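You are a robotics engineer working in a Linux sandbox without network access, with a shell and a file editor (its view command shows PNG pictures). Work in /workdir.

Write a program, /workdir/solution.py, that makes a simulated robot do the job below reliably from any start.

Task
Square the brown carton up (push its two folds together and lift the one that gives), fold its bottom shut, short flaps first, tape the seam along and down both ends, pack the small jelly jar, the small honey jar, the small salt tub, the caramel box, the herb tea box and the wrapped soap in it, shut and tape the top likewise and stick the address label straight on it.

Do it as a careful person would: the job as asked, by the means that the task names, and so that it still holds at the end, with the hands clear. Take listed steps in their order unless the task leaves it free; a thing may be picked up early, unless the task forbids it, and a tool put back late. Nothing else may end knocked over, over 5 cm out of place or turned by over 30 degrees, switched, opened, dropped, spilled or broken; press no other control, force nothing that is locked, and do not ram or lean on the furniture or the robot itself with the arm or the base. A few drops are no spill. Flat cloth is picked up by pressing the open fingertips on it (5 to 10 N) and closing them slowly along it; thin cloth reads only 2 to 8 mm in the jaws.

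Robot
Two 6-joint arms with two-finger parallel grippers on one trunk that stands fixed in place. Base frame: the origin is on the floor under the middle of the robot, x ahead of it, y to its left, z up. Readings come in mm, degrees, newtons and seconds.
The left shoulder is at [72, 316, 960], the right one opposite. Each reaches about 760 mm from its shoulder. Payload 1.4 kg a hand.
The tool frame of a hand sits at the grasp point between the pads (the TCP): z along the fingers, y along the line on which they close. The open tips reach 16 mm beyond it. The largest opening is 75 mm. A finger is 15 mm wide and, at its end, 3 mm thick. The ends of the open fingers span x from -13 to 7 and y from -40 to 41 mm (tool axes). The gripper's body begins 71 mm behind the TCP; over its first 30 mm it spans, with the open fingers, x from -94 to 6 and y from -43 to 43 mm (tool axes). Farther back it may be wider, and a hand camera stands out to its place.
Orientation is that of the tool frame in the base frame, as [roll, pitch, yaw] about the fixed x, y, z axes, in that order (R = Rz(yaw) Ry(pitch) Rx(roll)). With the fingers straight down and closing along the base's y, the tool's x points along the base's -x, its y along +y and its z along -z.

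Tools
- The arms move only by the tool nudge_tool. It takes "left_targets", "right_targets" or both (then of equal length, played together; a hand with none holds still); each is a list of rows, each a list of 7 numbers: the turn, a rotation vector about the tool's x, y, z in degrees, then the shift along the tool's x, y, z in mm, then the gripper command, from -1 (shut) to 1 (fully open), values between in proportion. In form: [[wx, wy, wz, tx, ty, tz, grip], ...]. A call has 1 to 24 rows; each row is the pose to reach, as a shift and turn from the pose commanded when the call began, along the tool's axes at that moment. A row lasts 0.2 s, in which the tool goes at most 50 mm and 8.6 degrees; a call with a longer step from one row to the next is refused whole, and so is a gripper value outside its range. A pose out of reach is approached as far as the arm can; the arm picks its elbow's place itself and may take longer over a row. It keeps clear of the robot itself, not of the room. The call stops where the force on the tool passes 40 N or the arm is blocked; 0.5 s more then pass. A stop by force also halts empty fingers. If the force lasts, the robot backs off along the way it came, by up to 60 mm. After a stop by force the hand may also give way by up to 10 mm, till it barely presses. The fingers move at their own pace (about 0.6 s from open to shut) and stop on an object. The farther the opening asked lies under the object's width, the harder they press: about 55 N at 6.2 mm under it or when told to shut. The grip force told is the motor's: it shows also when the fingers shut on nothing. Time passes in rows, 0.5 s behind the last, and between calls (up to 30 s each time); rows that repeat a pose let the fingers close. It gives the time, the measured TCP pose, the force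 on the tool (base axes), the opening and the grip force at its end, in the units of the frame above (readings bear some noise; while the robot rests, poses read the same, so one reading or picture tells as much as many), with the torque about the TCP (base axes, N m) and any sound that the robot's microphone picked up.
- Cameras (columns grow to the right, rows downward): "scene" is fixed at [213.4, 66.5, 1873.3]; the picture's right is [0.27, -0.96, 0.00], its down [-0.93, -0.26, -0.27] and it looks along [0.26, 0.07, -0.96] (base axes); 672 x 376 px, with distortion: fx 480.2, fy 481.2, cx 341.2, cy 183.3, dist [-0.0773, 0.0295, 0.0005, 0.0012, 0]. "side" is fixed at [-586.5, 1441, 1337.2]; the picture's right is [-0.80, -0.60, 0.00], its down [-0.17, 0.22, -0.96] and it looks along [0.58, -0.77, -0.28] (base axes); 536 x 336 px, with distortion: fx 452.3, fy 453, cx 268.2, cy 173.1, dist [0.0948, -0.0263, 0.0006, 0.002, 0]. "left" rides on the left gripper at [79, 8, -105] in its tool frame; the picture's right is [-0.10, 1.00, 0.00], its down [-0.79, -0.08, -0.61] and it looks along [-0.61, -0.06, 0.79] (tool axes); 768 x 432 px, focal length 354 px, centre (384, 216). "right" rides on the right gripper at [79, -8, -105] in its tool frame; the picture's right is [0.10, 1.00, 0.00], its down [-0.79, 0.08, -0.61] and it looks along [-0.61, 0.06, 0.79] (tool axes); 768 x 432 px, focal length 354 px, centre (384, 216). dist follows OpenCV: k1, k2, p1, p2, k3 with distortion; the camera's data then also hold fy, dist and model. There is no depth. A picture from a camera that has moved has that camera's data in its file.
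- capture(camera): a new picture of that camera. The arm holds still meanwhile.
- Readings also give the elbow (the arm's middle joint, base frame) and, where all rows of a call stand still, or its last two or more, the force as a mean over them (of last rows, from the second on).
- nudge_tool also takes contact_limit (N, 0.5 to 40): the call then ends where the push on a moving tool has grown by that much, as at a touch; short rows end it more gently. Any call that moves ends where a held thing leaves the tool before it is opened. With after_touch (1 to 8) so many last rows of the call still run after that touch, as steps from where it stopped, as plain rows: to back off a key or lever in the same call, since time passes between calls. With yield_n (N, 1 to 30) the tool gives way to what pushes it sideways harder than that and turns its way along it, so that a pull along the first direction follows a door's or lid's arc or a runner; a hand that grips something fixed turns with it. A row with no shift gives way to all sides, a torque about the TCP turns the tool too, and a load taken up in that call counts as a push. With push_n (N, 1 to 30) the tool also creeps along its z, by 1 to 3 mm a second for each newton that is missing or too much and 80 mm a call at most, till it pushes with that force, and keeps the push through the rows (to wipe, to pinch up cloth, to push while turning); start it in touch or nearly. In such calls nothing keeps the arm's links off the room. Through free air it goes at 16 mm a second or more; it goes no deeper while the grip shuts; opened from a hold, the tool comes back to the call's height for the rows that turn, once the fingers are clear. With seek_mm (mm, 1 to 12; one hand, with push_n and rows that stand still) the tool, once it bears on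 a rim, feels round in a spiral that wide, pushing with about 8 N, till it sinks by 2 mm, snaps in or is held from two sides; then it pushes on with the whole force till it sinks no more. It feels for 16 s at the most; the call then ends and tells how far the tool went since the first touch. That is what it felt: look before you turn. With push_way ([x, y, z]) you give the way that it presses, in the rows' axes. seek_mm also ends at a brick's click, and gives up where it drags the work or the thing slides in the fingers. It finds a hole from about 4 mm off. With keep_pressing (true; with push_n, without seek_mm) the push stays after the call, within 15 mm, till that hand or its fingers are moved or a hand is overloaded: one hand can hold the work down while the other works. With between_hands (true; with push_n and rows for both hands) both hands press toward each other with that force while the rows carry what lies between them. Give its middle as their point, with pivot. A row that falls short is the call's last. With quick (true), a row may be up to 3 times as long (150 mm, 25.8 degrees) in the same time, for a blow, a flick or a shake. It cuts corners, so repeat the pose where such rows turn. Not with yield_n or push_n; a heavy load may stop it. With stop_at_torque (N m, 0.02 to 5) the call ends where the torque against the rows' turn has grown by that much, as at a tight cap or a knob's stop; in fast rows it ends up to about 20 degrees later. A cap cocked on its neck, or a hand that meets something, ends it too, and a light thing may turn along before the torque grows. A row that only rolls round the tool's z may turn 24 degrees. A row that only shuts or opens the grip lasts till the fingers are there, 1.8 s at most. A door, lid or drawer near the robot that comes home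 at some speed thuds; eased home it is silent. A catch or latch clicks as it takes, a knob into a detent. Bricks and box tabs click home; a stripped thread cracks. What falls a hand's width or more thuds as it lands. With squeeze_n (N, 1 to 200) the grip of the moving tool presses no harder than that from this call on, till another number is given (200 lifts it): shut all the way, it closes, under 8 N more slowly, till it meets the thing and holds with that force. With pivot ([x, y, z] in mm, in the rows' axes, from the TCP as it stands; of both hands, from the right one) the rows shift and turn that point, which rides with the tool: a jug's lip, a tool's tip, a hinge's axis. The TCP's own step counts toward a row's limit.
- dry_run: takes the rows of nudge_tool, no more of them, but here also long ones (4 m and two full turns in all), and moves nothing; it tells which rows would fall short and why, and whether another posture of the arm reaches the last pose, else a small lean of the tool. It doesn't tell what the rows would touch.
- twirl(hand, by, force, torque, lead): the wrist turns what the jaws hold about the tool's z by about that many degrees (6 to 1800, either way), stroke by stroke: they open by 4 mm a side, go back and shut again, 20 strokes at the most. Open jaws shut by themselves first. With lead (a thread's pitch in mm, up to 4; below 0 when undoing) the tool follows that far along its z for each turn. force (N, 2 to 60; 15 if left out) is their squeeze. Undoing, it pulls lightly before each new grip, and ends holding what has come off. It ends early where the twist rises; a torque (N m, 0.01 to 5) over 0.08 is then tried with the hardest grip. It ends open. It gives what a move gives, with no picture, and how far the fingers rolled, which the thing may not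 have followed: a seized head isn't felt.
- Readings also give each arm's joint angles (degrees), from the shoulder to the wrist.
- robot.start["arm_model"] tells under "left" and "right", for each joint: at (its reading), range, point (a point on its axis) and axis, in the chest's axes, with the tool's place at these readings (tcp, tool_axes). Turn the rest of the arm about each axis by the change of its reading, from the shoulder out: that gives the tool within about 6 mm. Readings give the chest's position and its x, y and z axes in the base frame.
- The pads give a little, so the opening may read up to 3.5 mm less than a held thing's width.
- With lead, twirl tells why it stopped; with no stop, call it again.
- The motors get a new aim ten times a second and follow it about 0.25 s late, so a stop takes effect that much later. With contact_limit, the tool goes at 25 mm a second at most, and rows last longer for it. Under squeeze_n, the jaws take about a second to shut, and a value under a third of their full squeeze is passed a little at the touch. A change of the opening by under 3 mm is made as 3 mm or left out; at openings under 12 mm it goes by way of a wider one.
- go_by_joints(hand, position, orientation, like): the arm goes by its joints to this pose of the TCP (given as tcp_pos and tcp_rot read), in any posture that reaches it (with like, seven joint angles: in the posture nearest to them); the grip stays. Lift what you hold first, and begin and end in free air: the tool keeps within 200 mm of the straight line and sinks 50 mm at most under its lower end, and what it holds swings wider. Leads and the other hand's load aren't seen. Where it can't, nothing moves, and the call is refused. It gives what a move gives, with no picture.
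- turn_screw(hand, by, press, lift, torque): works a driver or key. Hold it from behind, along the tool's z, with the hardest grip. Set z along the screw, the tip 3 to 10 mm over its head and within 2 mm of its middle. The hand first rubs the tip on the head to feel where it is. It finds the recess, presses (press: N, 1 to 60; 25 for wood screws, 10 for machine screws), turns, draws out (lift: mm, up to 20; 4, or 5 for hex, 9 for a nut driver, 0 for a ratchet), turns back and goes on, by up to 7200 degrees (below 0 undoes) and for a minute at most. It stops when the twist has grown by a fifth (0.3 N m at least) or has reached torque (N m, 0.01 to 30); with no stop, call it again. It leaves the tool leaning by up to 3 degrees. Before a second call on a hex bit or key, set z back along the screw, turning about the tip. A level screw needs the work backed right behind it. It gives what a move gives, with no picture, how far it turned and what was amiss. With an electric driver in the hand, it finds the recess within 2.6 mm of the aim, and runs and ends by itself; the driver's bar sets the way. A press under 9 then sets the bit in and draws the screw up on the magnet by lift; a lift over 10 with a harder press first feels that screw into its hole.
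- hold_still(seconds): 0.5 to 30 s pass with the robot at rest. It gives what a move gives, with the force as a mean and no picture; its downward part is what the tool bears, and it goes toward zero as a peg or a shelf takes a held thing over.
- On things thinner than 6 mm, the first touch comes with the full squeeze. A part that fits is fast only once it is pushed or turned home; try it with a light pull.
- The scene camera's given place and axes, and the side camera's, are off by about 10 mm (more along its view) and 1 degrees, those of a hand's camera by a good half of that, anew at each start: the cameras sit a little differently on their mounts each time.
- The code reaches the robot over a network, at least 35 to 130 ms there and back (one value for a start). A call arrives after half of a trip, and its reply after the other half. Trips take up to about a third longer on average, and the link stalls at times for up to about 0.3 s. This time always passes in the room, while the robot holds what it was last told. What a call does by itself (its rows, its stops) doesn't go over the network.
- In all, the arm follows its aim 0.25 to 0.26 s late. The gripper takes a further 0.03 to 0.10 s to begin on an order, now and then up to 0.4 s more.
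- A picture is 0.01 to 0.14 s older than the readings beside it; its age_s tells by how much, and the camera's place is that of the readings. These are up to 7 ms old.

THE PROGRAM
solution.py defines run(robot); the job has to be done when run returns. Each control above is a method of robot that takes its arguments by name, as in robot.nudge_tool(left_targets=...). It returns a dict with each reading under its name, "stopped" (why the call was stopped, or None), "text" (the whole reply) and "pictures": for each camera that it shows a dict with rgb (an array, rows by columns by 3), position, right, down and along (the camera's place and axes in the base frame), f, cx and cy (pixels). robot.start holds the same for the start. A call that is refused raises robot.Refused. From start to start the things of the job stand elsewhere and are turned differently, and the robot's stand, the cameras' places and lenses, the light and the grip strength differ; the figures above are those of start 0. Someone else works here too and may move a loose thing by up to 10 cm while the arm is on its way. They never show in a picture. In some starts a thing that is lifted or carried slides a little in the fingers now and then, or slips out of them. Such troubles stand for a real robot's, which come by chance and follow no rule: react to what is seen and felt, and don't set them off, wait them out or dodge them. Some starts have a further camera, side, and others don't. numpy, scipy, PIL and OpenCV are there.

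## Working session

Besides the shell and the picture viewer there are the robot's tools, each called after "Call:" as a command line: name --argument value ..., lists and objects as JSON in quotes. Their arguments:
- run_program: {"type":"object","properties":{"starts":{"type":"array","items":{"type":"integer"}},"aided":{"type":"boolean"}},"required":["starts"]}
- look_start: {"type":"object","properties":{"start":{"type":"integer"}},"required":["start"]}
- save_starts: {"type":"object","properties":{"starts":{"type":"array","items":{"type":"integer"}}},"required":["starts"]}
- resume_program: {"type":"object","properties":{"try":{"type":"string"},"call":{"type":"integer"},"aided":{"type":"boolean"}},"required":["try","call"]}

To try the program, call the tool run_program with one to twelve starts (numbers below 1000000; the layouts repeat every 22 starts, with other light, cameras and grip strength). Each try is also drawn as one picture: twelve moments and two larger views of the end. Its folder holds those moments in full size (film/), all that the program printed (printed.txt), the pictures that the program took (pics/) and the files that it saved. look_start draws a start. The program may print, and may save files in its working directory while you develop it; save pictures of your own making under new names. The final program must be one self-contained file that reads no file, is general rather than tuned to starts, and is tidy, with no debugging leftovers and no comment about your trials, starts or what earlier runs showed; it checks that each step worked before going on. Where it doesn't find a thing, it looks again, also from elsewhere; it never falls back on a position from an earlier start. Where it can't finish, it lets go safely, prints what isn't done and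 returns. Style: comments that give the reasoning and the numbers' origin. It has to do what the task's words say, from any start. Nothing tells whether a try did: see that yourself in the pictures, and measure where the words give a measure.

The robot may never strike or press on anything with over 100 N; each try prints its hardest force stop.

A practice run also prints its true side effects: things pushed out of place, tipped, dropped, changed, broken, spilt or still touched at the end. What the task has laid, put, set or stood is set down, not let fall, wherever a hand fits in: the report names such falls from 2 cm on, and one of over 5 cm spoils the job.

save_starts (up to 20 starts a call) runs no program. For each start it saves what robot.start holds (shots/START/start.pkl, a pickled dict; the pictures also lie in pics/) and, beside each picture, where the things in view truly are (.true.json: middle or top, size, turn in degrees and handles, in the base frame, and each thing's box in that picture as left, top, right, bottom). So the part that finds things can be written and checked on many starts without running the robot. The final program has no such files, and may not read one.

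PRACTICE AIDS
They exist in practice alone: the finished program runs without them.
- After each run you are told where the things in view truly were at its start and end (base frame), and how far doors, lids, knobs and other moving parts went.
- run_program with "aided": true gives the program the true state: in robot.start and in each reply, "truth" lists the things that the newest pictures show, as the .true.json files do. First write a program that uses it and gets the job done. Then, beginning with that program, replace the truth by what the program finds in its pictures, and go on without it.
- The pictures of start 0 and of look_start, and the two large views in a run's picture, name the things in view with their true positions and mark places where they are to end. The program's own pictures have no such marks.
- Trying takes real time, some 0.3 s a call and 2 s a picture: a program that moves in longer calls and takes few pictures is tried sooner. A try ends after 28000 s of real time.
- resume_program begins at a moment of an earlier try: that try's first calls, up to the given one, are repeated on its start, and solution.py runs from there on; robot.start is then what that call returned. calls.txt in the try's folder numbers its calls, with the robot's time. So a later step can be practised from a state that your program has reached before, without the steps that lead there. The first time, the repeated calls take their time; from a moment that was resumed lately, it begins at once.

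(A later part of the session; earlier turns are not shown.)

Call:
run_program --starts '[121,122,123,124,125,126,127,128,129,130,131,141]' --aided true

```text
start 121: the program ran to its end; ended at 622 s after 476 calls; force stops 0; side effects: none; picture: runs/122_start121/film.png
truly, at the start (base frame, mm): brown carton middle [553.0, 82.0, 722.0], turned -100.0 degrees; small jelly jar middle [503.0, 304.0, 751.0], turned -26.0 degrees; brown carton inside top [509.0, 89.0, 798.0], turned -100.0 degrees; small honey jar middle [534.0, 448.0, 751.0], turned -176.0 degrees; small salt tub middle [443.0, 480.0, 750.0], turned 1.0 degrees; caramel box middle [431.0, -258.0, 750.0], turned 178.0 degrees; herb tea box middle [385.0, -334.0, 752.0], turned 78.0 degrees; wrapped soap middle [442.0, -435.0, 737.0], turned 12.0 degrees; address label middle [657.0, 318.0, 795.0], turned -59.0 degrees; brown carton left bottom flap middle [475.0, 131.0, 728.0], turned to 0.0 degrees (shut 90.0, open 0.0); brown carton front bottom flap middle [465.0, 97.0, 722.0], turned to 0.0 degrees (shut 90.0, open 0.0); brown carton left wall middle [559.0, 116.0, 728.0], turned to 2.0 degrees (shut 90.0, open 0.0); brown carton back bottom flap middle [439.0, -51.0, 731.0], turned to 0.0 degrees (shut 90.0, open 0.0); label feeder middle [680.0, 332.0, 757.0], turned -59.0 degrees; brown carton left top flap middle [642.0, 101.0, 728.0], turned to 0.0 degrees (shut 90.0, open 0.0); red tape gun middle [654.0, -352.0, 749.0], turned 36.0 degrees
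truly, at the end (base frame, mm): brown carton middle [436.0, -71.0, 772.0], turned 144.0 degrees; small jelly jar middle [567.0, -18.0, 758.0], turned -163.0 degrees; brown carton inside top [482.0, -9.0, 728.0], turned 144.0 degrees; small honey jar middle [461.0, 58.0, 758.0], turned -63.0 degrees; small salt tub middle [443.0, 480.0, 750.0], turned 1.0 degrees; caramel box middle [444.0, -528.0, 750.0], turned 178.0 degrees; herb tea box middle [385.0, -334.0, 752.0], turned 78.0 degrees; wrapped soap middle [442.0, -435.0, 737.0], turned 12.0 degrees; address label middle [657.0, 318.0, 795.0], turned -59.0 degrees; brown carton front top flap middle [436.0, -72.0, 861.0], turned to -1.5 degrees (shut 90.0, open 0.0); brown carton right top flap middle [390.0, 59.0, 857.0], turned to 1.3 degrees (shut 90.0, open 0.0); brown carton left top flap middle [569.0, -73.0, 857.0], turned to 0.9 degrees (shut 90.0, open 0.0); brown carton front bottom flap middle [459.0, -40.0, 722.0], turned to 90.2 degrees (shut 90.0, open 0.0); brown carton right wall middle [389.0, 59.0, 772.0], turned to 87.5 degrees (shut 90.0, open 0.0); brown carton left wall middle [569.0, -74.0, 772.0], turned to 87.5 degrees (shut 90.0, open 0.0); brown carton back top flap middle [522.0, 56.0, 861.0], turned to 0.6 degrees (shut 90.0, open 0.0)
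truly, parts that move: brown carton left bottom flap turns from 90 (shut) to 0 (open) degrees: 0 at the start, -4.9 to 127.2 on the way, 89.9 at the end; brown carton front bottom flap turns from 90 (shut) to 0 (open) degrees: 0 at the start, -1.1 to 90.3 on the way, 90.2 at the end; brown carton left wall turns from 90 (shut) to 0 (open) degrees: 2 at the start, 2 to 135 on the way, 87.5 at the end; brown carton back bottom flap turns from 90 (shut) to 0 (open) degrees: 0 at the start, -1.1 to 90.3 on the way, 90.2 at the end; brown carton left top flap turns from 90 (shut) to 0 (open) degrees: 0 at the start, 0 to 1 on the way, 0.9 at the end; brown carton right bottom flap turns from 90 (shut) to 0 (open) degrees: -0 at the start, -0 to 120.2 on the way, 89.9 at the end; brown carton back wall turns from 90 (shut) to 0 (open) degrees: 178 at the start, 45 to 178 on the way, 92.5 at the end; brown carton right wall turns from 90 (shut) to 0 (open) degrees: 2 at the start, 2 to 135 on the way, 87.5 at the end
FAILED pack Failed('the salt tub could not be picked up')

start 122: the program ran to its end; ended at 1001 s after 801 calls; force stops 0; side effects: none; picture: runs/122_start122/film.png
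truly, at the start (base frame, mm): brown carton middle [344.0, 114.0, 722.0], turned -86.0 degrees; small jelly jar middle [409.0, 344.0, 751.0], turned 69.0 degrees; brown carton inside top [300.0, 112.0, 798.0], turned -86.0 degrees; small honey jar middle [318.0, 343.0, 751.0], turned -179.0 degrees; small salt tub middle [325.0, 498.0, 750.0], turned -127.0 degrees; caramel box middle [338.0, -197.0, 750.0], turned 148.0 degrees; herb tea box middle [325.0, -322.0, 752.0], turned 38.0 degrees; wrapped soap middle [316.0, -418.0, 737.0], turned 86.0 degrees; address label middle [634.0, 353.0, 795.0], turned -98.0 degrees; brown carton back bottom flap middle [265.0, -41.0, 731.0], turned to 0.0 degrees (shut 90.0, open 0.0); brown carton back wall middle [354.0, -35.0, 731.0], turned to 178.0 degrees (shut 90.0, open 0.0); brown carton front bottom flap middle [256.0, 109.0, 722.0], turned to 0.0 degrees (shut 90.0, open 0.0); brown carton back top flap middle [442.0, -30.0, 731.0], turned to 0.0 degrees (shut 90.0, open 0.0); brown carton left bottom flap middle [257.0, 144.0, 728.0], turned to 0.0 degrees (shut 90.0, open 0.0); brown carton left wall middle [342.0, 149.0, 728.0], turned to 2.0 degrees (shut 90.0, open 0.0); brown carton front top flap middle [433.0, 120.0, 722.0], turned to 0.0 degrees (shut 90.0, open 0.0)
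truly, at the end (base frame, mm): brown carton middle [463.0, -115.0, 772.0], turned 148.0 degrees; small jelly jar middle [595.0, -57.0, 758.0], turned -62.0 degrees; brown carton inside top [504.0, -50.0, 728.0], turned 148.0 degrees; small honey jar middle [470.0, 28.0, 758.0], turned 89.0 degrees; small salt tub middle [527.0, -13.0, 753.0], turned 115.0 degrees; caramel box middle [427.0, -48.0, 757.0], turned 152.0 degrees; herb tea box middle [541.0, -123.0, 759.0], turned 57.0 degrees; wrapped soap middle [489.0, -74.0, 740.0], turned 146.0 degrees; address label middle [520.0, -21.0, 825.0], turned -122.0 degrees; brown carton front top flap middle [483.0, -83.0, 823.0], turned to 90.3 degrees (shut 90.0, open 0.0); red tape gun middle [551.0, -343.0, 749.0], turned 50.0 degrees; brown carton right top flap middle [441.0, -9.0, 819.0], turned to 90.0 degrees (shut 90.0, open 0.0); brown carton right wall middle [409.0, 11.0, 772.0], turned to 89.0 degrees (shut 90.0, open 0.0); brown carton front bottom flap middle [483.0, -83.0, 722.0], turned to 90.0 degrees (shut 90.0, open 0.0); brown carton left top flap middle [565.0, -89.0, 819.0], turned to 90.0 degrees (shut 90.0, open 0.0)
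truly, parts that move: brown carton back bottom flap turns from 90 (shut) to 0 (open) degrees: 0 at the start, -1.7 to 90.3 on the way, 90 at the end; brown carton back wall turns from 90 (shut) to 0 (open) degrees: 178 at the start, 45 to 178 on the way, 91 at the end; brown carton front bottom flap turns from 90 (shut) to 0 (open) degrees: 0 at the start, -3.2 to 90.3 on the way, 90 at the end; brown carton back top flap turns from 90 (shut) to 0 (open) degrees: 0 at the start, -1.1 to 90.3 on the way, 90.3 at the end; brown carton left bottom flap turns from 90 (shut) to 0 (open) degrees: 0 at the start, -4.3 to 102.2 on the way, 89.7 at the end; brown carton left wall turns from 90 (shut) to 0 (open) degrees: 2 at the start, 2 to 135 on the way, 89 at the end; brown carton front top flap turns from 90 (shut) to 0 (open) degrees: 0 at the start, -1.9 to 90.3 on the way, 90.3 at the end; brown carton left top flap turns from 90 (shut) to 0 (open) degrees: 0 at the start, 0 to 105.2 on the way, 90 at the end
DONE 1001

start 123: the program ran to its end; ended at 1097 s after 823 calls; force stops 0; side effects: none; picture: runs/122_start123/film.png
truly, at the start (base frame, mm): brown carton middle [458.0, 78.0, 722.0], turned -99.0 degrees; small jelly jar middle [520.0, 467.0, 751.0], turned 168.0 degrees; brown carton inside top [414.0, 84.0, 798.0], turned -99.0 degrees; small honey jar middle [360.0, 385.0, 751.0], turned 32.0 degrees; small salt tub middle [430.0, 295.0, 750.0], turned -96.0 degrees; caramel box middle [397.0, -253.0, 750.0], turned -8.0 degrees; herb tea box middle [379.0, -349.0, 752.0], turned -65.0 degrees; wrapped soap middle [381.0, -507.0, 737.0], turned -6.0 degrees; address label middle [585.0, 334.0, 795.0], turned -88.0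 degrees; brown carton back bottom flap middle [348.0, -57.0, 731.0], turned to 0.0 degrees (shut 90.0, open 0.0); brown carton back wall middle [436.0, -71.0, 731.0], turned to 178.0 degrees (shut 90.0, open 0.0); brown carton front bottom flap middle [371.0, 91.0, 722.0], turned to 0.0 degrees (shut 90.0, open 0.0); brown carton left bottom flap middle [380.0, 125.0, 728.0], turned to 0.0 degrees (shut 90.0, open 0.0); brown carton back top flap middle [524.0, -84.0, 731.0], turned to 0.0 degrees (shut 90.0, open 0.0); brown carton left wall middle [464.0, 112.0, 728.0], turned to 2.0 degrees (shut 90.0, open 0.0); brown carton front top flap middle [546.0, 65.0, 722.0], turned to 0.0 degrees (shut 90.0, open 0.0)
truly, at the end (base frame, mm): brown carton middle [451.0, -119.0, 772.0], turned 147.0 degrees; small jelly jar middle [581.0, -66.0, 758.0], turned -76.0 degrees; brown carton inside top [493.0, -55.0, 728.0], turned 147.0 degrees; small honey jar middle [458.0, 14.0, 758.0], turned -63.0 degrees; small salt tub middle [520.0, -19.0, 753.0], turned 165.0 degrees; caramel box middle [412.0, -56.0, 757.0], turned 57.0 degrees; herb tea box middle [527.0, -118.0, 759.0], turned -35.0 degrees; wrapped soap middle [477.0, -78.0, 740.0], turned -33.0 degrees; address label middle [509.0, -26.0, 825.0], turned -123.0 degrees; brown carton front top flap middle [471.0, -87.0, 823.0], turned to 90.3 degrees (shut 90.0, open 0.0); brown carton right top flap middle [430.0, -13.0, 819.0], turned to 90.0 degrees (shut 90.0, open 0.0); brown carton right wall middle [397.0, 7.0, 772.0], turned to 88.6 degrees (shut 90.0, open 0.0); brown carton left top flap middle [552.0, -95.0, 819.0], turned to 90.0 degrees (shut 90.0, open 0.0); red tape gun middle [583.0, -354.0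, 749.0], turned 52.0 degrees; brown carton front bottom flap middle [471.0, -87.0, 722.0], turned to 90.0 degrees (shut 90.0, open 0.0); label feeder middle [611.0, 336.0, 757.0], turned -88.0 degrees
truly, parts that move: brown carton back bottom flap turns from 90 (shut) to 0 (open) degrees: 0 at the start, -1.4 to 90.3 on the way, 90 at the end; brown carton back wall turns from 90 (shut) to 0 (open) degrees: 178 at the start, 45 to 178 on the way, 91.4 at the end; brown carton front bottom flap turns from 90 (shut) to 0 (open) degrees: 0 at the start, 0 to 90.3 on the way, 90 at the end; brown carton left bottom flap turns from 90 (shut) to 0 (open) degrees: 0 at the start, -3.8 to 112.8 on the way, 89.7 at the end; brown carton back top flap turns from 90 (shut) to 0 (open) degrees: 0 at the start, -2.7 to 90.3 on the way, 90.3 at the end; brown carton left wall turns from 90 (shut) to 0 (open) degrees: 2 at the start, 2 to 135 on the way, 88.6 at the end; brown carton front top flap turns from 90 (shut) to 0 (open) degrees: 0 at the start, -2.3 to 90.3 on the way, 90.3 at the end; brown carton right bottom flap turns from 90 (shut) to 0 (open) degrees: -0 at the start, -0 to 122.3 on the way, 89.7 at the end
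DONE 1097

start 124: the program ran to its end; ended at 1188 s after 888 calls; force stops 0; side effects: none; picture: runs/122_start124/film.png
truly, at the start (base frame, mm): brown carton middle [459.0, 228.0, 722.0], turned -63.0 degrees; small jelly jar middle [320.0, 163.0, 751.0], turned -97.0 degrees; brown carton inside top [419.0, 208.0, 798.0], turned -63.0 degrees; small honey jar middle [337.0, 466.0, 751.0], turned -79.0 degrees; small salt tub middle [395.0, 702.0, 750.0], turned -75.0 degrees; caramel box middle [318.0, 17.0, 750.0], turned -112.0 degrees; herb tea box middle [345.0, -109.0, 752.0], turned 135.0 degrees; wrapped soap middle [372.0, -259.0, 737.0], turned 83.0 degrees; address label middle [450.0, 529.0, 795.0], turned -74.0 degrees; brown carton back bottom flap middle [447.0, 54.0, 731.0], turned to 0.0 degrees (shut 90.0, open 0.0); brown carton front bottom flap middle [380.0, 188.0, 722.0], turned to 0.0 degrees (shut 90.0, open 0.0); brown carton left bottom flap middle [368.0, 221.0, 728.0], turned to 0.0 degrees (shut 90.0, open 0.0); brown carton right bottom flap middle [466.0, 25.0, 724.0], turned to -0.0 degrees (shut 90.0, open 0.0); brown carton left wall middle [443.0, 259.0, 728.0], turned to 2.0 degrees (shut 90.0, open 0.0); label feeder middle [475.0, 537.0, 757.0], turned -74.0 degrees; brown carton back wall middle [526.0, 94.0, 731.0], turned to 178.0 degrees (shut 90.0, open 0.0)
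truly, at the end (base frame, mm): brown carton middle [411.0, -74.0, 772.0], turned 149.0 degrees; small jelly jar middle [535.0, -14.0, 758.0], turned 136.0 degrees; brown carton inside top [451.0, -8.0, 728.0], turned 149.0 degrees; small honey jar middle [417.0, 65.0, 758.0], turned -174.0 degrees; small salt tub middle [469.0, 28.0, 753.0], turned -151.0 degrees; caramel box middle [369.0, -14.0, 757.0], turned 57.0 degrees; herb tea box middle [486.0, -79.0, 759.0], turned 149.0 degrees; wrapped soap middle [436.0, -34.0, 740.0], turned -31.0 degrees; address label middle [468.0, 23.0, 825.0], turned -119.0 degrees; brown carton right wall middle [354.0, 49.0, 772.0], turned to 89.8 degrees (shut 90.0, open 0.0); brown carton right top flap middle [387.0, 29.0, 819.0], turned to 90.0 degrees (shut 90.0, open 0.0); brown carton front top flap middle [431.0, -42.0, 823.0], turned to 90.3 degrees (shut 90.0, open 0.0); label feeder middle [475.0, 537.0, 757.0], turned -74.0 degrees; brown carton back top flap middle [470.0, 25.0, 823.0], turned to 90.3 degrees (shut 90.0, open 0.0); red tape gun middle [561.0, -230.0, 749.0], turned 50.0 degrees; brown carton left top flap middle [514.0, -46.0, 819.0], turned to 90.0 degrees (shut 90.0, open 0.0)
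truly, parts that move: brown carton back bottom flap turns from 90 (shut) to 0 (open) degrees: 0 at the start, -1.1 to 90.3 on the way, 90 at the end; brown carton front bottom flap turns from 90 (shut) to 0 (open) degrees: 0 at the start, 0 to 90.3 on the way, 90 at the end; brown carton left bottom flap turns from 90 (shut) to 0 (open) degrees: 0 at the start, -4.4 to 101.6 on the way, 89.7 at the end; brown carton right bottom flap turns from 90 (shut) to 0 (open) degrees: -0 at the start, -0 to 118.7 on the way, 89.7 at the end; brown carton left wall turns from 90 (shut) to 0 (open) degrees: 2 at the start, 2 to 135 on the way, 89.8 at the end; brown carton back wall turns from 90 (shut) to 0 (open) degrees: 178 at the start, 45 to 178 on the way, 90.2 at the end; brown carton left top flap turns from 90 (shut) to 0 (open) degrees: 0 at the start, 0 to 103.8 on the way, 90 at the end; brown carton front top flap turns from 90 (shut) to 0 (open) degrees: 0 at the start, -1.8 to 90.3 on the way, 90.3 at the end
DONE 1188

start 125: the program ran to its end; ended at 1031 s after 813 calls; force stops 0; side effects: none; picture: runs/122_start125/film.png
truly, at the start (base frame, mm): brown carton middle [514.0, 193.0, 722.0], turned -101.0 degrees; small jelly jar middle [414.0, 375.0, 751.0], turned 143.0 degrees; brown carton inside top [470.0, 201.0, 798.0], turned -101.0 degrees; small honey jar middle [425.0, 481.0, 751.0], turned 60.0 degrees; small salt tub middle [606.0, 549.0, 750.0], turned -17.0 degrees; caramel box middle [449.0, -266.0, 750.0], turned 98.0 degrees; herb tea box middle [405.0, -102.0, 752.0], turned -83.0 degrees; wrapped soap middle [424.0, -353.0, 737.0], turned 176.0 degrees; address label middle [705.0, 432.0, 795.0],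 turned -123.0 degrees; brown carton right bottom flap middle [395.0, 28.0, 724.0], turned to -0.0 degrees (shut 90.0, open 0.0); brown carton back bottom flap middle [398.0, 63.0, 731.0], turned to 0.0 degrees (shut 90.0, open 0.0); brown carton left bottom flap middle [438.0, 244.0, 728.0], turned to 0.0 degrees (shut 90.0, open 0.0); brown carton front bottom flap middle [427.0, 210.0, 722.0], turned to 0.0 degrees (shut 90.0, open 0.0); brown carton back wall middle [485.0, 46.0, 731.0], turned to 178.0 degrees (shut 90.0, open 0.0); brown carton left wall middle [521.0, 227.0, 728.0], turned to 2.0 degrees (shut 90.0, open 0.0); brown carton back top flap middle [573.0, 29.0, 731.0], turned to 0.0 degrees (shut 90.0, open 0.0)
truly, at the end (base frame, mm): brown carton middle [463.0, -116.0, 772.0], turned 149.0 degrees; small jelly jar middle [590.0, -55.0, 758.0], turned 17.0 degrees; brown carton inside top [503.0, -50.0, 728.0], turned 149.0 degrees; small honey jar middle [470.0, 17.0, 758.0], turned -63.0 degrees; small salt tub middle [531.0, -10.0, 753.0], turned -104.0 degrees; caramel box middle [422.0, -47.0, 757.0], turned 149.0 degrees; herb tea box middle [538.0, -117.0, 759.0], turned -34.0 degrees; wrapped soap middle [488.0, -76.0, 740.0], turned 147.0 degrees; address label middle [521.0, -22.0, 825.0], turned -121.0 degrees; brown carton front top flap middle [482.0, -83.0, 823.0], turned to 90.3 degrees (shut 90.0, open 0.0); brown carton right top flap middle [439.0, -10.0, 819.0], turned to 90.0 degrees (shut 90.0, open 0.0); brown carton right wall middle [406.0, 9.0, 772.0], turned to 88.6 degrees (shut 90.0, open 0.0); brown carton front bottom flap middle [482.0, -83.0, 722.0], turned to 90.0 degrees (shut 90.0, open 0.0); brown carton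 left top flap middle [564.0, -88.0, 819.0], turned to 90.0 degrees (shut 90.0, open 0.0)
truly, parts that move: brown carton right bottom flap turns from 90 (shut) to 0 (open) degrees: -0 at the start, -0 to 118.1 on the way, 89.7 at the end; brown carton back bottom flap turns from 90 (shut) to 0 (open) degrees: 0 at the start, -1.6 to 90.3 on the way, 90 at the end; brown carton left bottom flap turns from 90 (shut) to 0 (open) degrees: 0 at the start, -4.5 to 103.9 on the way, 89.7 at the end; brown carton front bottom flap turns from 90 (shut) to 0 (open) degrees: 0 at the start, -1.4 to 90.3 on the way, 90 at the end; brown carton back wall turns from 90 (shut) to 0 (open) degrees: 178 at the start, 45 to 178 on the way, 91.4 at the end; brown carton left wall turns from 90 (shut) to 0 (open) degrees: 2 at the start, 2 to 135 on the way, 88.6 at the end; brown carton back top flap turns from 90 (shut) to 0 (open) degrees: 0 at the start, -2.5 to 90.3 on the way, 90.2 at the end; brown carton left top flap turns from 90 (shut) to 0 (open) degrees: 0 at the start, 0 to 103.8 on the way, 90 at the end
DONE 1031

start 126: the program ran to its end; ended at 1118 s after 829 calls; force stops 0; side effects: none; picture: runs/122_start126/film.png
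truly, at the start (base frame, mm): brown carton middle [555.0, 119.0, 722.0], turned -107.0 degrees; small jelly jar middle [539.0, 518.0, 751.0], turned -166.0 degrees; brown carton inside top [512.0, 132.0, 798.0], turned -107.0 degrees; small honey jar middle [384.0, 335.0, 751.0], turned -179.0 degrees; small salt tub middle [412.0, 531.0, 750.0], turned 56.0 degrees; caramel box middle [450.0, -200.0, 750.0], turned -94.0 degrees; herb tea box middle [382.0, -212.0, 752.0], turned 163.0 degrees; wrapped soap middle [409.0, -370.0, 737.0], turned -78.0 degrees; address label middle [605.0, 385.0, 795.0], turned -90.0 degrees; brown carton back bottom flap middle [426.0, 1.0, 731.0], turned to 0.0 degrees (shut 90.0, open 0.0); brown carton right bottom flap middle [420.0, -34.0, 724.0], turned to -0.0 degrees (shut 90.0, open 0.0); brown carton back wall middle [511.0, -25.0, 731.0], turned to 178.0 degrees (shut 90.0, open 0.0); brown carton front bottom flap middle [470.0, 145.0, 722.0], turned to 0.0 degrees (shut 90.0, open 0.0); brown carton left bottom flap middle [484.0, 177.0, 728.0], turned to 0.0 degrees (shut 90.0, open 0.0); brown carton back top flap middle [596.0, -51.0, 731.0], turned to 0.0 degrees (shut 90.0, open 0.0); brown carton left wall middle [565.0, 152.0, 728.0], turned to 2.0 degrees (shut 90.0, open 0.0)
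truly, at the end (base frame, mm): brown carton middle [457.0, -112.0, 772.0], turned 146.0 degrees; small jelly jar middle [587.0, -60.0, 758.0], turned -77.0 degrees; brown carton inside top [500.0, -49.0, 728.0], turned 146.0 degrees; small honey jar middle [469.0, 19.0, 758.0], turned 81.0 degrees; small salt tub middle [527.0, -8.0, 753.0], turned -47.0 degrees; caramel box middle [418.0, -49.0, 757.0], turned -129.0 degrees; herb tea box middle [528.0, -114.0, 759.0], turned 142.0 degrees; wrapped soap middle [483.0, -70.0, 740.0], turned -34.0 degrees; address label middle [520.0, -21.0, 825.0], turned -124.0 degrees; brown carton front top flap middle [479.0, -81.0, 823.0], turned to 90.3 degrees (shut 90.0, open 0.0); brown carton right top flap middle [439.0, -6.0, 819.0], turned to 90.0 degrees (shut 90.0, open 0.0); brown carton right wall middle [407.0, 15.0, 772.0], turned to 88.7 degrees (shut 90.0, open 0.0); brown carton left top flap middle [559.0, -90.0, 819.0], turned to 90.0 degrees (shut 90.0, open 0.0); brown carton front bottom flap middle [479.0, -81.0, 722.0], turned to 90.0 degrees (shut 90.0, open 0.0)
truly, parts that move: brown carton back bottom flap turns from 90 (shut) to 0 (open) degrees: 0 at the start, -1.5 to 90.3 on the way, 90 at the end; brown carton right bottom flap turns from 90 (shut) to 0 (open) degrees: -0 at the start, -0 to 111.9 on the way, 89.7 at the end; brown carton back wall turns from 90 (shut) to 0 (open) degrees: 178 at the start, 45 to 178 on the way, 91.3 at the end; brown carton front bottom flap turns from 90 (shut) to 0 (open) degrees: 0 at the start, -2.8 to 90.3 on the way, 90 at the end; brown carton left bottom flap turns from 90 (shut) to 0 (open) degrees: 0 at the start, -3.9 to 133.3 on the way, 89.7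 at the end; brown carton back top flap turns from 90 (shut) to 0 (open) degrees: 0 at the start, -0.4 to 90.3 on the way, 90.3 at the end; brown carton left wall turns from 90 (shut) to 0 (open) degrees: 2 at the start, 2 to 135 on the way, 88.7 at the end; brown carton right wall turns from 90 (shut) to 0 (open) degrees: 2 at the start, 2 to 135 on the way, 88.7 at the end
DONE 1118

start 127: the program ran to its end; ended at 1074 s after 825 calls; force stops 0; side effects: none; picture: runs/122_start127/film.png
truly, at the start (base frame, mm): brown carton middle [485.0, 75.0, 722.0], turned -90.0 degrees; small jelly jar middle [433.0, 266.0, 751.0], turned -35.0 degrees; brown carton inside top [440.0, 75.0, 798.0], turned -90.0 degrees; small honey jar middle [507.0, 452.0, 751.0], turned -70.0 degrees; small salt tub middle [341.0, 399.0, 750.0], turned 109.0 degrees; caramel box middle [333.0, -496.0, 750.0], turned 93.0 degrees; herb tea box middle [327.0, -334.0, 752.0], turned -88.0 degrees; wrapped soap middle [347.0, -421.0, 737.0], turned 63.0 degrees; address label middle [555.0, 335.0, 795.0], turned -90.0 degrees; brown carton back bottom flap middle [396.0, -75.0, 731.0], turned to 0.0 degrees (shut 90.0, open 0.0); brown carton left bottom flap middle [400.0, 110.0, 728.0], turned to 0.0 degrees (shut 90.0, open 0.0); brown carton back wall middle [485.0, -75.0, 731.0], turned to 178.0 degrees (shut 90.0, open 0.0); brown carton front bottom flap middle [396.0, 75.0, 722.0], turned to 0.0 degrees (shut 90.0, open 0.0); brown carton left wall middle [485.0, 110.0, 728.0], turned to 2.0 degrees (shut 90.0, open 0.0); label feeder middle [581.0, 335.0, 757.0], turned -90.0 degrees; brown carton left top flap middle [570.0, 110.0, 728.0],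 turned to 0.0 degrees (shut 90.0, open 0.0)
truly, at the end (base frame, mm): brown carton middle [464.0, -117.0, 772.0], turned 147.0 degrees; small jelly jar middle [597.0, -57.0, 758.0], turned -164.0 degrees; brown carton inside top [507.0, -53.0, 728.0], turned 147.0 degrees; small honey jar middle [476.0, 20.0, 758.0], turned 114.0 degrees; small salt tub middle [536.0, -14.0, 753.0], turned 11.0 degrees; caramel box middle [430.0, -48.0, 757.0], turned 151.0 degrees; herb tea box middle [540.0, -124.0, 759.0], turned -34.0 degrees; address label middle [525.0, -22.0, 825.0], turned -124.0 degrees; brown carton front top flap middle [485.0, -85.0, 823.0], turned to 90.3 degrees (shut 90.0, open 0.0); label feeder middle [581.0, 335.0, 757.0], turned -90.0 degrees; brown carton right top flap middle [444.0, -11.0, 819.0], turned to 90.0 degrees (shut 90.0, open 0.0); brown carton right wall middle [412.0, 10.0, 772.0], turned to 88.6 degrees (shut 90.0, open 0.0); brown carton front bottom flap middle [485.0, -85.0, 722.0], turned to 90.0 degrees (shut 90.0, open 0.0); brown carton left top flap middle [566.0, -93.0, 819.0], turned to 90.0 degrees (shut 90.0, open 0.0); red tape gun middle [594.0, -340.0, 749.0], turned 45.0 degrees
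truly, parts that move: brown carton back bottom flap turns from 90 (shut) to 0 (open) degrees: 0 at the start, -1.3 to 90.3 on the way, 90 at the end; brown carton left bottom flap turns from 90 (shut) to 0 (open) degrees: 0 at the start, -3.9 to 123.2 on the way, 89.7 at the end; brown carton back wall turns from 90 (shut) to 0 (open) degrees: 178 at the start, 45 to 178 on the way, 91.4 at the end; brown carton front bottom flap turns from 90 (shut) to 0 (open) degrees: 0 at the start, -0.4 to 90.3 on the way, 90 at the end; brown carton left wall turns from 90 (shut) to 0 (open) degrees: 2 at the start, 2 to 135 on the way, 88.6 at the end; brown carton left top flap turns from 90 (shut) to 0 (open) degrees: 0 at the start, 0 to 104.5 on the way, 90 at the end; brown carton right bottom flap turns from 90 (shut) to 0 (open) degrees: -0 at the start, -0 to 113.4 on the way, 89.7 at the end; brown carton right wall turns from 90 (shut) to 0 (open) degrees: 2 at the start, 2 to 135 on the way, 88.6 at the end
DONE 1074

start 128: the program ran to its end; ended at 1083 s after 820 calls; force stops 0; side effects: none; picture: runs/122_start128/film.png
truly, at the start (base frame, mm): brown carton middle [401.0, -1.0, 722.0], turned -63.0 degrees; small jelly jar middle [445.0, 200.0, 751.0], turned -51.0 degrees; brown carton inside top [361.0, -22.0, 798.0], turned -63.0 degrees; small honey jar middle [308.0, 252.0, 751.0], turned -37.0 degrees; small salt tub middle [325.0, 332.0, 750.0], turned -88.0 degrees; caramel box middle [330.0, -249.0, 750.0], turned -175.0 degrees; herb tea box middle [310.0, -385.0, 752.0], turned -171.0 degrees; wrapped soap middle [309.0, -497.0, 737.0], turned 147.0 degrees; address label middle [524.0, 322.0, 795.0], turned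 -61.0 degrees; brown carton back bottom flap middle [391.0, -175.0, 731.0], turned to 0.0 degrees (shut 90.0, open 0.0); brown carton left wall middle [385.0, 30.0, 728.0], turned to 2.0 degrees (shut 90.0, open 0.0); brown carton front bottom flap middle [322.0, -42.0, 722.0], turned to 0.0 degrees (shut 90.0, open 0.0); brown carton left bottom flap middle [309.0, -9.0, 728.0], turned to 0.0 degrees (shut 90.0, open 0.0); brown carton left top flap middle [460.0, 69.0, 728.0], turned to 0.0 degrees (shut 90.0, open 0.0); brown carton back wall middle [470.0, -134.0, 731.0], turned to 178.0 degrees (shut 90.0, open 0.0); brown carton front top flap middle [480.0, 39.0, 722.0], turned to 0.0 degrees (shut 90.0, open 0.0)
truly, at the end (base frame, mm): brown carton middle [444.0, -138.0, 772.0], turned 146.0 degrees; small jelly jar middle [571.0, -84.0, 758.0], turned -72.0 degrees; brown carton inside top [486.0, -74.0, 728.0], turned 146.0 degrees; small honey jar middle [455.0, -4.0, 758.0], turned -41.0 degrees; small salt tub middle [514.0, -36.0, 753.0], turned 165.0 degrees; wrapped soap middle [472.0, -101.0, 740.0], turned 146.0 degrees; address label middle [505.0, -43.0, 825.0], turned -123.0 degrees; brown carton front top flap middle [465.0, -106.0, 823.0], turned to 90.3 degrees (shut 90.0, open 0.0); label feeder middle [547.0, 335.0, 757.0], turned -61.0 degrees; brown carton right top flap middle [424.0, -32.0, 819.0], turned to 90.0 degrees (shut 90.0, open 0.0); red tape gun middle [528.0, -459.0, 749.0], turned 40.0 degrees; brown carton left top flap middle [546.0, -115.0, 819.0], turned to 90.0 degrees (shut 90.0, open 0.0); brown carton right wall middle [392.0, -11.0, 772.0], turned to 88.7 degrees (shut 90.0, open 0.0); brown carton front bottom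 flap middle [465.0, -106.0, 722.0], turned to 90.0 degrees (shut 90.0, open 0.0); brown carton back top flap middle [505.0, -40.0, 823.0], turned to 90.3 degrees (shut 90.0, open 0.0); brown carton left wall middle [578.0, -135.0, 772.0], turned to 88.7 degrees (shut 90.0, open 0.0)
truly, parts that move: brown carton back bottom flap turns from 90 (shut) to 0 (open) degrees: 0 at the start, -0.7 to 90.3 on the way, 90 at the end; brown carton left wall turns from 90 (shut) to 0 (open) degrees: 2 at the start, 2 to 135 on the way, 88.7 at the end; brown carton front bottom flap turns from 90 (shut) to 0 (open) degrees: 0 at the start, -0.5 to 90.3 on the way, 90 at the end; brown carton left bottom flap turns from 90 (shut) to 0 (open) degrees: 0 at the start, -3.7 to 115.6 on the way, 89.7 at the end; brown carton left top flap turns from 90 (shut) to 0 (open) degrees: 0 at the start, 0 to 104.7 on the way, 90 at the end; brown carton back wall turns from 90 (shut) to 0 (open) degrees: 178 at the start, 45 to 178 on the way, 91.3 at the end; brown carton front top flap turns from 90 (shut) to 0 (open) degrees: 0 at the start, -1.8 to 90.3 on the way, 90.3 at the end; brown carton right bottom flap turns from 90 (shut) to 0 (open) degrees: -0 at the start, -0 to 117.6 on the way, 89.7 at the end
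DONE 1083

start 129: the program ran to its end; ended at 1101 s after 837 calls; force stops 0; side effects: none; picture: runs/122_start129/film.png
truly, at the start (base frame, mm): brown carton middle [435.0, 75.0, 722.0], turned -90.0 degrees; small jelly jar middle [362.0, 387.0, 751.0], turned 56.0 degrees; brown carton inside top [390.0, 75.0, 798.0], turned -90.0 degrees; small honey jar middle [395.0, 480.0, 751.0], turned 140.0 degrees; small salt tub middle [480.0, 237.0, 750.0], turned -178.0 degrees; caramel box middle [290.0, -399.0, 750.0], turned 2.0 degrees; herb tea box middle [350.0, -337.0, 752.0], turned -87.0 degrees; wrapped soap middle [277.0, -161.0, 737.0], turned -93.0 degrees; address label middle [505.0, 335.0, 795.0], turned -90.0 degrees; brown carton back bottom flap middle [346.0, -75.0, 731.0], turned to 0.0 degrees (shut 90.0, open 0.0); brown carton left bottom flap middle [350.0, 110.0, 728.0], turned to 0.0 degrees (shut 90.0, open 0.0); brown carton front bottom flap middle [346.0, 75.0, 722.0], turned to 0.0 degrees (shut 90.0, open 0.0); brown carton left wall middle [435.0, 110.0, 728.0], turned to 2.0 degrees (shut 90.0, open 0.0); brown carton back wall middle [435.0, -75.0, 731.0], turned to 178.0 degrees (shut 90.0, open 0.0); label feeder middle [531.0, 335.0, 757.0], turned -90.0 degrees; brown carton left top flap middle [520.0, 110.0, 728.0], turned to 0.0 degrees (shut 90.0, open 0.0)
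truly, at the end (base frame, mm): brown carton middle [454.0, -119.0, 772.0], turned 149.0 degrees; small jelly jar middle [586.0, -54.0, 758.0], turned -80.0 degrees; brown carton inside top [493.0, -54.0, 728.0], turned 149.0 degrees; small honey jar middle [461.0, 16.0, 758.0], turned 55.0 degrees; small salt tub middle [520.0, -12.0, 753.0], turned 85.0 degrees; caramel box middle [414.0, -53.0, 757.0], turned 152.0 degrees; herb tea box middle [525.0, -117.0, 759.0], turned -33.0 degrees; wrapped soap middle [477.0, -75.0, 740.0], turned -31.0 degrees; address label middle [509.0, -20.0, 825.0], turned -120.0 degrees; label feeder middle [531.0, 335.0, 757.0], turned -90.0 degrees; brown carton front top flap middle [473.0, -87.0, 823.0], turned to 90.3 degrees (shut 90.0, open 0.0); red tape gun middle [546.0, -359.0, 749.0], turned 50.0 degrees; brown carton right top flap middle [429.0, -14.0, 819.0], turned to 90.0 degrees (shut 90.0, open 0.0); brown carton right wall middle [396.0, 5.0, 772.0], turned to 88.7 degrees (shut 90.0, open 0.0); brown carton left top flap middle [554.0, -91.0, 819.0], turned to 90.0 degrees (shut 90.0, open 0.0); brown carton front bottom flap middle [473.0, -87.0, 722.0], turned to 90.0 degrees (shut 90.0, open 0.0)
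truly, parts that move: brown carton back bottom flap turns from 90 (shut) to 0 (open) degrees: 0 at the start, -1.4 to 90.3 on the way, 90 at the end; brown carton left bottom flap turns from 90 (shut) to 0 (open) degrees: 0 at the start, -3.8 to 121.6 on the way, 89.7 at the end; brown carton front bottom flap turns from 90 (shut) to 0 (open) degrees: 0 at the start, 0 to 90.3 on the way, 90 at the end; brown carton left wall turns from 90 (shut) to 0 (open) degrees: 2 at the start, 2 to 135 on the way, 88.7 at the end; brown carton back wall turns from 90 (shut) to 0 (open) degrees: 178 at the start, 45 to 178 on the way, 91.3 at the end; brown carton left top flap turns from 90 (shut) to 0 (open) degrees: 0 at the start, 0 to 104.8 on the way, 90 at the end; brown carton right bottom flap turns from 90 (shut) to 0 (open) degrees: -0 at the start, -0 to 123 on the way, 89.7 at the end; brown carton right wall turns from 90 (shut) to 0 (open) degrees: 2 at the start, 2 to 135 on the way, 88.7 at the end
DONE 1100

start 130: the program ran to its end; ended at 1054 s after 809 calls; force stops 0; side effects: none; picture: runs/122_start130/film.png
truly, at the start (base frame, mm): brown carton middle [563.0, 107.0, 722.0], turned -90.0 degrees; small jelly jar middle [356.0, 400.0, 751.0], turned -65.0 degrees; brown carton inside top [518.0, 106.0, 798.0], turned -90.0 degrees; small honey jar middle [409.0, 287.0, 751.0], turned 95.0 degrees; small salt tub middle [438.0, 444.0, 750.0], turned 81.0 degrees; caramel box middle [404.0, -231.0, 750.0], turned 114.0 degrees; herb tea box middle [364.0, -42.0, 752.0], turned 25.0 degrees; wrapped soap middle [388.0, -375.0, 737.0], turned 30.0 degrees; address label middle [553.0, 422.0, 795.0], turned -73.0 degrees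; brown carton back bottom flap middle [475.0, -44.0, 731.0], turned to 0.0 degrees (shut 90.0, open 0.0); brown carton right bottom flap middle [480.0, -79.0, 724.0], turned to -0.0 degrees (shut 90.0, open 0.0); brown carton front bottom flap middle [474.0, 106.0, 722.0], turned to 0.0 degrees (shut 90.0, open 0.0); brown carton left bottom flap middle [478.0, 141.0, 728.0], turned to 0.0 degrees (shut 90.0, open 0.0); brown carton back wall middle [564.0, -43.0, 731.0], turned to 178.0 degrees (shut 90.0, open 0.0); brown carton left wall middle [563.0, 142.0, 728.0], turned to 2.0 degrees (shut 90.0, open 0.0); label feeder middle [578.0, 430.0, 757.0], turned -73.0 degrees
truly, at the end (base frame, mm): brown carton middle [469.0, -116.0, 772.0], turned 150.0 degrees; small jelly jar middle [597.0, -54.0, 758.0], turned 78.0 degrees; brown carton inside top [508.0, -50.0, 728.0], turned 150.0 degrees; small honey jar middle [473.0, 18.0, 758.0], turned 98.0 degrees; small salt tub middle [532.0, -12.0, 753.0], turned -28.0 degrees; caramel box middle [436.0, -50.0, 757.0], turned 150.0 degrees; herb tea box middle [546.0, -118.0, 759.0], turned 60.0 degrees; wrapped soap middle [495.0, -77.0, 740.0], turned -31.0 degrees; address label middle [527.0, -18.0, 825.0], turned -120.0 degrees; brown carton front top flap middle [489.0, -83.0, 823.0], turned to 90.3 degrees (shut 90.0, open 0.0); brown carton right top flap middle [444.0, -11.0, 819.0], turned to 90.0 degrees (shut 90.0, open 0.0); label feeder middle [578.0, 430.0, 757.0], turned -73.0 degrees; brown carton right wall middle [410.0, 7.0, 772.0], turned to 88.7 degrees (shut 90.0, open 0.0); brown carton front bottom flap middle [489.0, -83.0, 722.0], turned to 90.0 degrees (shut 90.0, open 0.0); brown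 carton left top flap middle [570.0, -87.0, 819.0], turned to 90.0 degrees (shut 90.0, open 0.0)
truly, parts that move: brown carton back bottom flap turns from 90 (shut) to 0 (open) degrees: 0 at the start, -1.5 to 90.3 on the way, 90 at the end; brown carton right bottom flap turns from 90 (shut) to 0 (open) degrees: -0 at the start, -0 to 112.8 on the way, 89.7 at the end; brown carton front bottom flap turns from 90 (shut) to 0 (open) degrees: 0 at the start, -0.6 to 90.3 on the way, 90 at the end; brown carton left bottom flap turns from 90 (shut) to 0 (open) degrees: 0 at the start, -4.8 to 104.8 on the way, 89.7 at the end; brown carton back wall turns from 90 (shut) to 0 (open) degrees: 178 at the start, 45 to 178 on the way, 91.3 at the end; brown carton left wall turns from 90 (shut) to 0 (open) degrees: 2 at the start, 2 to 135 on the way, 88.7 at the end; brown carton back top flap turns from 90 (shut) to 0 (open) degrees: 0 at the start, -1.8 to 90.3 on the way, 90.2 at the end; brown carton right wall turns from 90 (shut) to 0 (open) degrees: 2 at the start, 2 to 135 on the way, 88.7 at the end
DONE 1054

start 131: the program ran to its end; ended at 1270 s after 983 calls; force stops 0; side effects: none; picture: runs/122_start131/film.png
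truly, at the start (base frame, mm): small jelly jar middle [390.0, 220.0, 751.0], turned 56.0 degrees; brown carton inside top [543.0, 230.0, 798.0], turned -123.0 degrees; small honey jar middle [477.0, 449.0, 751.0], turned -73.0 degrees; small salt tub middle [429.0, 598.0, 750.0], turned 85.0 degrees; caramel box middle [467.0, -246.0, 750.0], turned -179.0 degrees; herb tea box middle [449.0, -97.0, 752.0], turned -165.0 degrees; wrapped soap middle [432.0, -338.0, 737.0], turned 91.0 degrees; address label middle [676.0, 423.0, 795.0], turned -74.0 degrees; brown carton back bottom flap middle [424.0, 128.0, 731.0], turned to 0.0 degrees (shut 90.0, open 0.0); brown carton right bottom flap middle [409.0, 96.0, 724.0], turned to -0.0 degrees (shut 90.0, open 0.0); brown carton front bottom flap middle [505.0, 254.0, 722.0], turned to 0.0 degrees (shut 90.0, open 0.0); brown carton left bottom flap middle [528.0, 281.0, 728.0], turned to 0.0 degrees (shut 90.0, open 0.0); red tape gun middle [656.0, -286.0, 749.0], turned 52.0 degrees; brown carton back wall middle [499.0, 80.0, 731.0], turned to 178.0 degrees (shut 90.0, open 0.0); brown carton left wall middle [599.0, 235.0, 728.0], turned to 2.0 degrees (shut 90.0, open 0.0)
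truly, at the end (base frame, mm): brown carton middle [465.0, -114.0, 772.0], turned 151.0 degrees; small jelly jar middle [594.0, -50.0, 758.0], turned -100.0 degrees; brown carton inside top [503.0, -47.0, 728.0], turned 151.0 degrees; small honey jar middle [465.0, 21.0, 758.0], turned -82.0 degrees; small salt tub middle [525.0, -17.0, 753.0], turned -170.0 degrees; caramel box middle [429.0, -46.0, 757.0], turned -118.0 degrees; herb tea box middle [539.0, -115.0, 759.0], turned -120.0 degrees; wrapped soap middle [486.0, -74.0, 740.0], turned -28.0 degrees; address label middle [519.0, -14.0, 825.0], turned -119.0 degrees; brown carton front top flap middle [484.0, -81.0, 823.0], turned to 90.3 degrees (shut 90.0, open 0.0); brown carton right top flap middle [437.0, -10.0, 819.0], turned to 90.0 degrees (shut 90.0, open 0.0); brown carton right wall middle [403.0, 8.0, 772.0], turned to 88.7 degrees (shut 90.0, open 0.0); brown carton front bottom flap middle [484.0, -81.0, 722.0], turned to 90.0 degrees (shut 90.0, open 0.0); brown carton left top flap middle [565.0, -83.0, 819.0], turned to 90.0 degrees (shut 90.0, open 0.0)
truly, parts that move: brown carton back bottom flap turns from 90 (shut) to 0 (open) degrees: 0 at the start, -1.5 to 90.3 on the way, 90 at the end; brown carton right bottom flap turns from 90 (shut) to 0 (open) degrees: -0 at the start, -0 to 116.7 on the way, 89.7 at the end; brown carton front bottom flap turns from 90 (shut) to 0 (open) degrees: 0 at the start, -0.8 to 90.3 on the way, 90 at the end; brown carton left bottom flap turns from 90 (shut) to 0 (open) degrees: 0 at the start, -3.9 to 131.4 on the way, 89.7 at the end; brown carton back wall turns from 90 (shut) to 0 (open) degrees: 178 at the start, 45 to 178 on the way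, 91.3 at the end; brown carton left wall turns from 90 (shut) to 0 (open) degrees: 2 at the start, 2 to 135 on the way, 88.7 at the end; brown carton right top flap turns from 90 (shut) to 0 (open) degrees: -0 at the start, -0 to 102.5 on the way, 90 at the end; brown carton right wall turns from 90 (shut) to 0 (open) degrees: 2 at the start, 2 to 135 on the way, 88.7 at the end
DONE 1270

start 141: the program ran to its end; ended at 1096 s after 870 calls; force stops 0; side effects: none; picture: runs/122_start141/film.png
truly, at the start (base frame, mm): brown carton middle [477.0, 170.0, 722.0], turned -54.0 degrees; small jelly jar middle [419.0, 429.0, 751.0], turned -41.0 degrees; brown carton inside top [441.0, 144.0, 798.0], turned -54.0 degrees; small honey jar middle [410.0, 520.0, 751.0], turned 40.0 degrees; small salt tub middle [551.0, 598.0, 750.0], turned -99.0 degrees; caramel box middle [364.0, 2.0, 750.0], turned -71.0 degrees; herb tea box middle [366.0, -135.0, 752.0], turned -157.0 degrees; wrapped soap middle [386.0, -399.0, 737.0], turned -124.0 degrees; address label middle [563.0, 470.0, 795.0], turned -73.0 degrees; brown carton front bottom flap middle [405.0, 119.0, 722.0], turned to 0.0 degrees (shut 90.0, open 0.0); brown carton left bottom flap middle [388.0, 149.0, 728.0], turned to 0.0 degrees (shut 90.0, open 0.0); brown carton back bottom flap middle [493.0, -3.0, 731.0], turned to 0.0 degrees (shut 90.0, open 0.0); brown carton right bottom flap middle [516.0, -29.0, 724.0], turned to -0.0 degrees (shut 90.0, open 0.0); brown carton left wall middle [457.0, 199.0, 728.0], turned to 2.0 degrees (shut 90.0, open 0.0); brown carton back wall middle [565.0, 49.0, 731.0], turned to 178.0 degrees (shut 90.0, open 0.0); red tape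 gun middle [589.0, -163.0, 749.0], turned 58.0 degrees
truly, at the end (base frame, mm): brown carton middle [415.0, -7.0, 772.0], turned 145.0 degrees; small jelly jar middle [551.0, 52.0, 758.0], turned -176.0 degrees; brown carton inside top [459.0, 56.0, 728.0], turned 145.0 degrees; small honey jar middle [432.0, 131.0, 758.0], turned -56.0 degrees; small salt tub middle [490.0, 95.0, 753.0], turned 175.0 degrees; caramel box middle [384.0, 57.0, 757.0], turned -32.0 degrees; herb tea box middle [496.0, -11.0, 759.0], turned -129.0 degrees; wrapped soap middle [445.0, 31.0, 740.0], turned 147.0 degrees; address label middle [475.0, 87.0, 825.0], turned -125.0 degrees; brown carton right wall middle [366.0, 121.0, 772.0], turned to 88.6 degrees (shut 90.0, open 0.0); brown carton right top flap middle [397.0, 100.0, 819.0], turned to 90.0 degrees (shut 90.0, open 0.0); brown carton back top flap middle [478.0, 90.0, 823.0], turned to 90.3 degrees (shut 90.0, open 0.0); brown carton back wall middle [500.0, 121.0, 772.0], turned to 91.4 degrees (shut 90.0, open 0.0); brown carton front top flap middle [437.0, 25.0, 823.0], turned to 90.3 degrees (shut 90.0, open 0.0); brown carton back bottom flap middle [478.0, 90.0, 722.0], turned to 90.0 degrees (shut 90.0, open 0.0); brown carton front bottom flap middle [437.0, 25.0, 722.0], turned to 90.0 degrees (shut 90.0, open 0.0)
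truly, parts that move: brown carton front bottom flap turns from 90 (shut) to 0 (open) degrees: 0 at the start, 0 to 90.3 on the way, 90 at the end; brown carton left bottom flap turns from 90 (shut) to 0 (open) degrees: 0 at the start, -3.6 to 116.3 on the way, 89.7 at the end; brown carton back bottom flap turns from 90 (shut) to 0 (open) degrees: 0 at the start, -1.4 to 90.3 on the way, 90 at the end; brown carton right bottom flap turns from 90 (shut) to 0 (open) degrees: -0 at the start, -0 to 121.5 on the way, 89.7 at the end; brown carton left wall turns from 90 (shut) to 0 (open) degrees: 2 at the start, 2 to 135 on the way, 88.6 at the end; brown carton back wall turns from 90 (shut) to 0 (open) degrees: 178 at the start, 45 to 178 on the way, 91.4 at the end; brown carton left top flap turns from 90 (shut) to 0 (open) degrees: 0 at the start, 0 to 105.8 on the way, 90 at the end; brown carton front top flap turns from 90 (shut) to 0 (open) degrees: 0 at the start, -1.9 to 90.3 on the way, 90.3 at the end
DONE 1096
```

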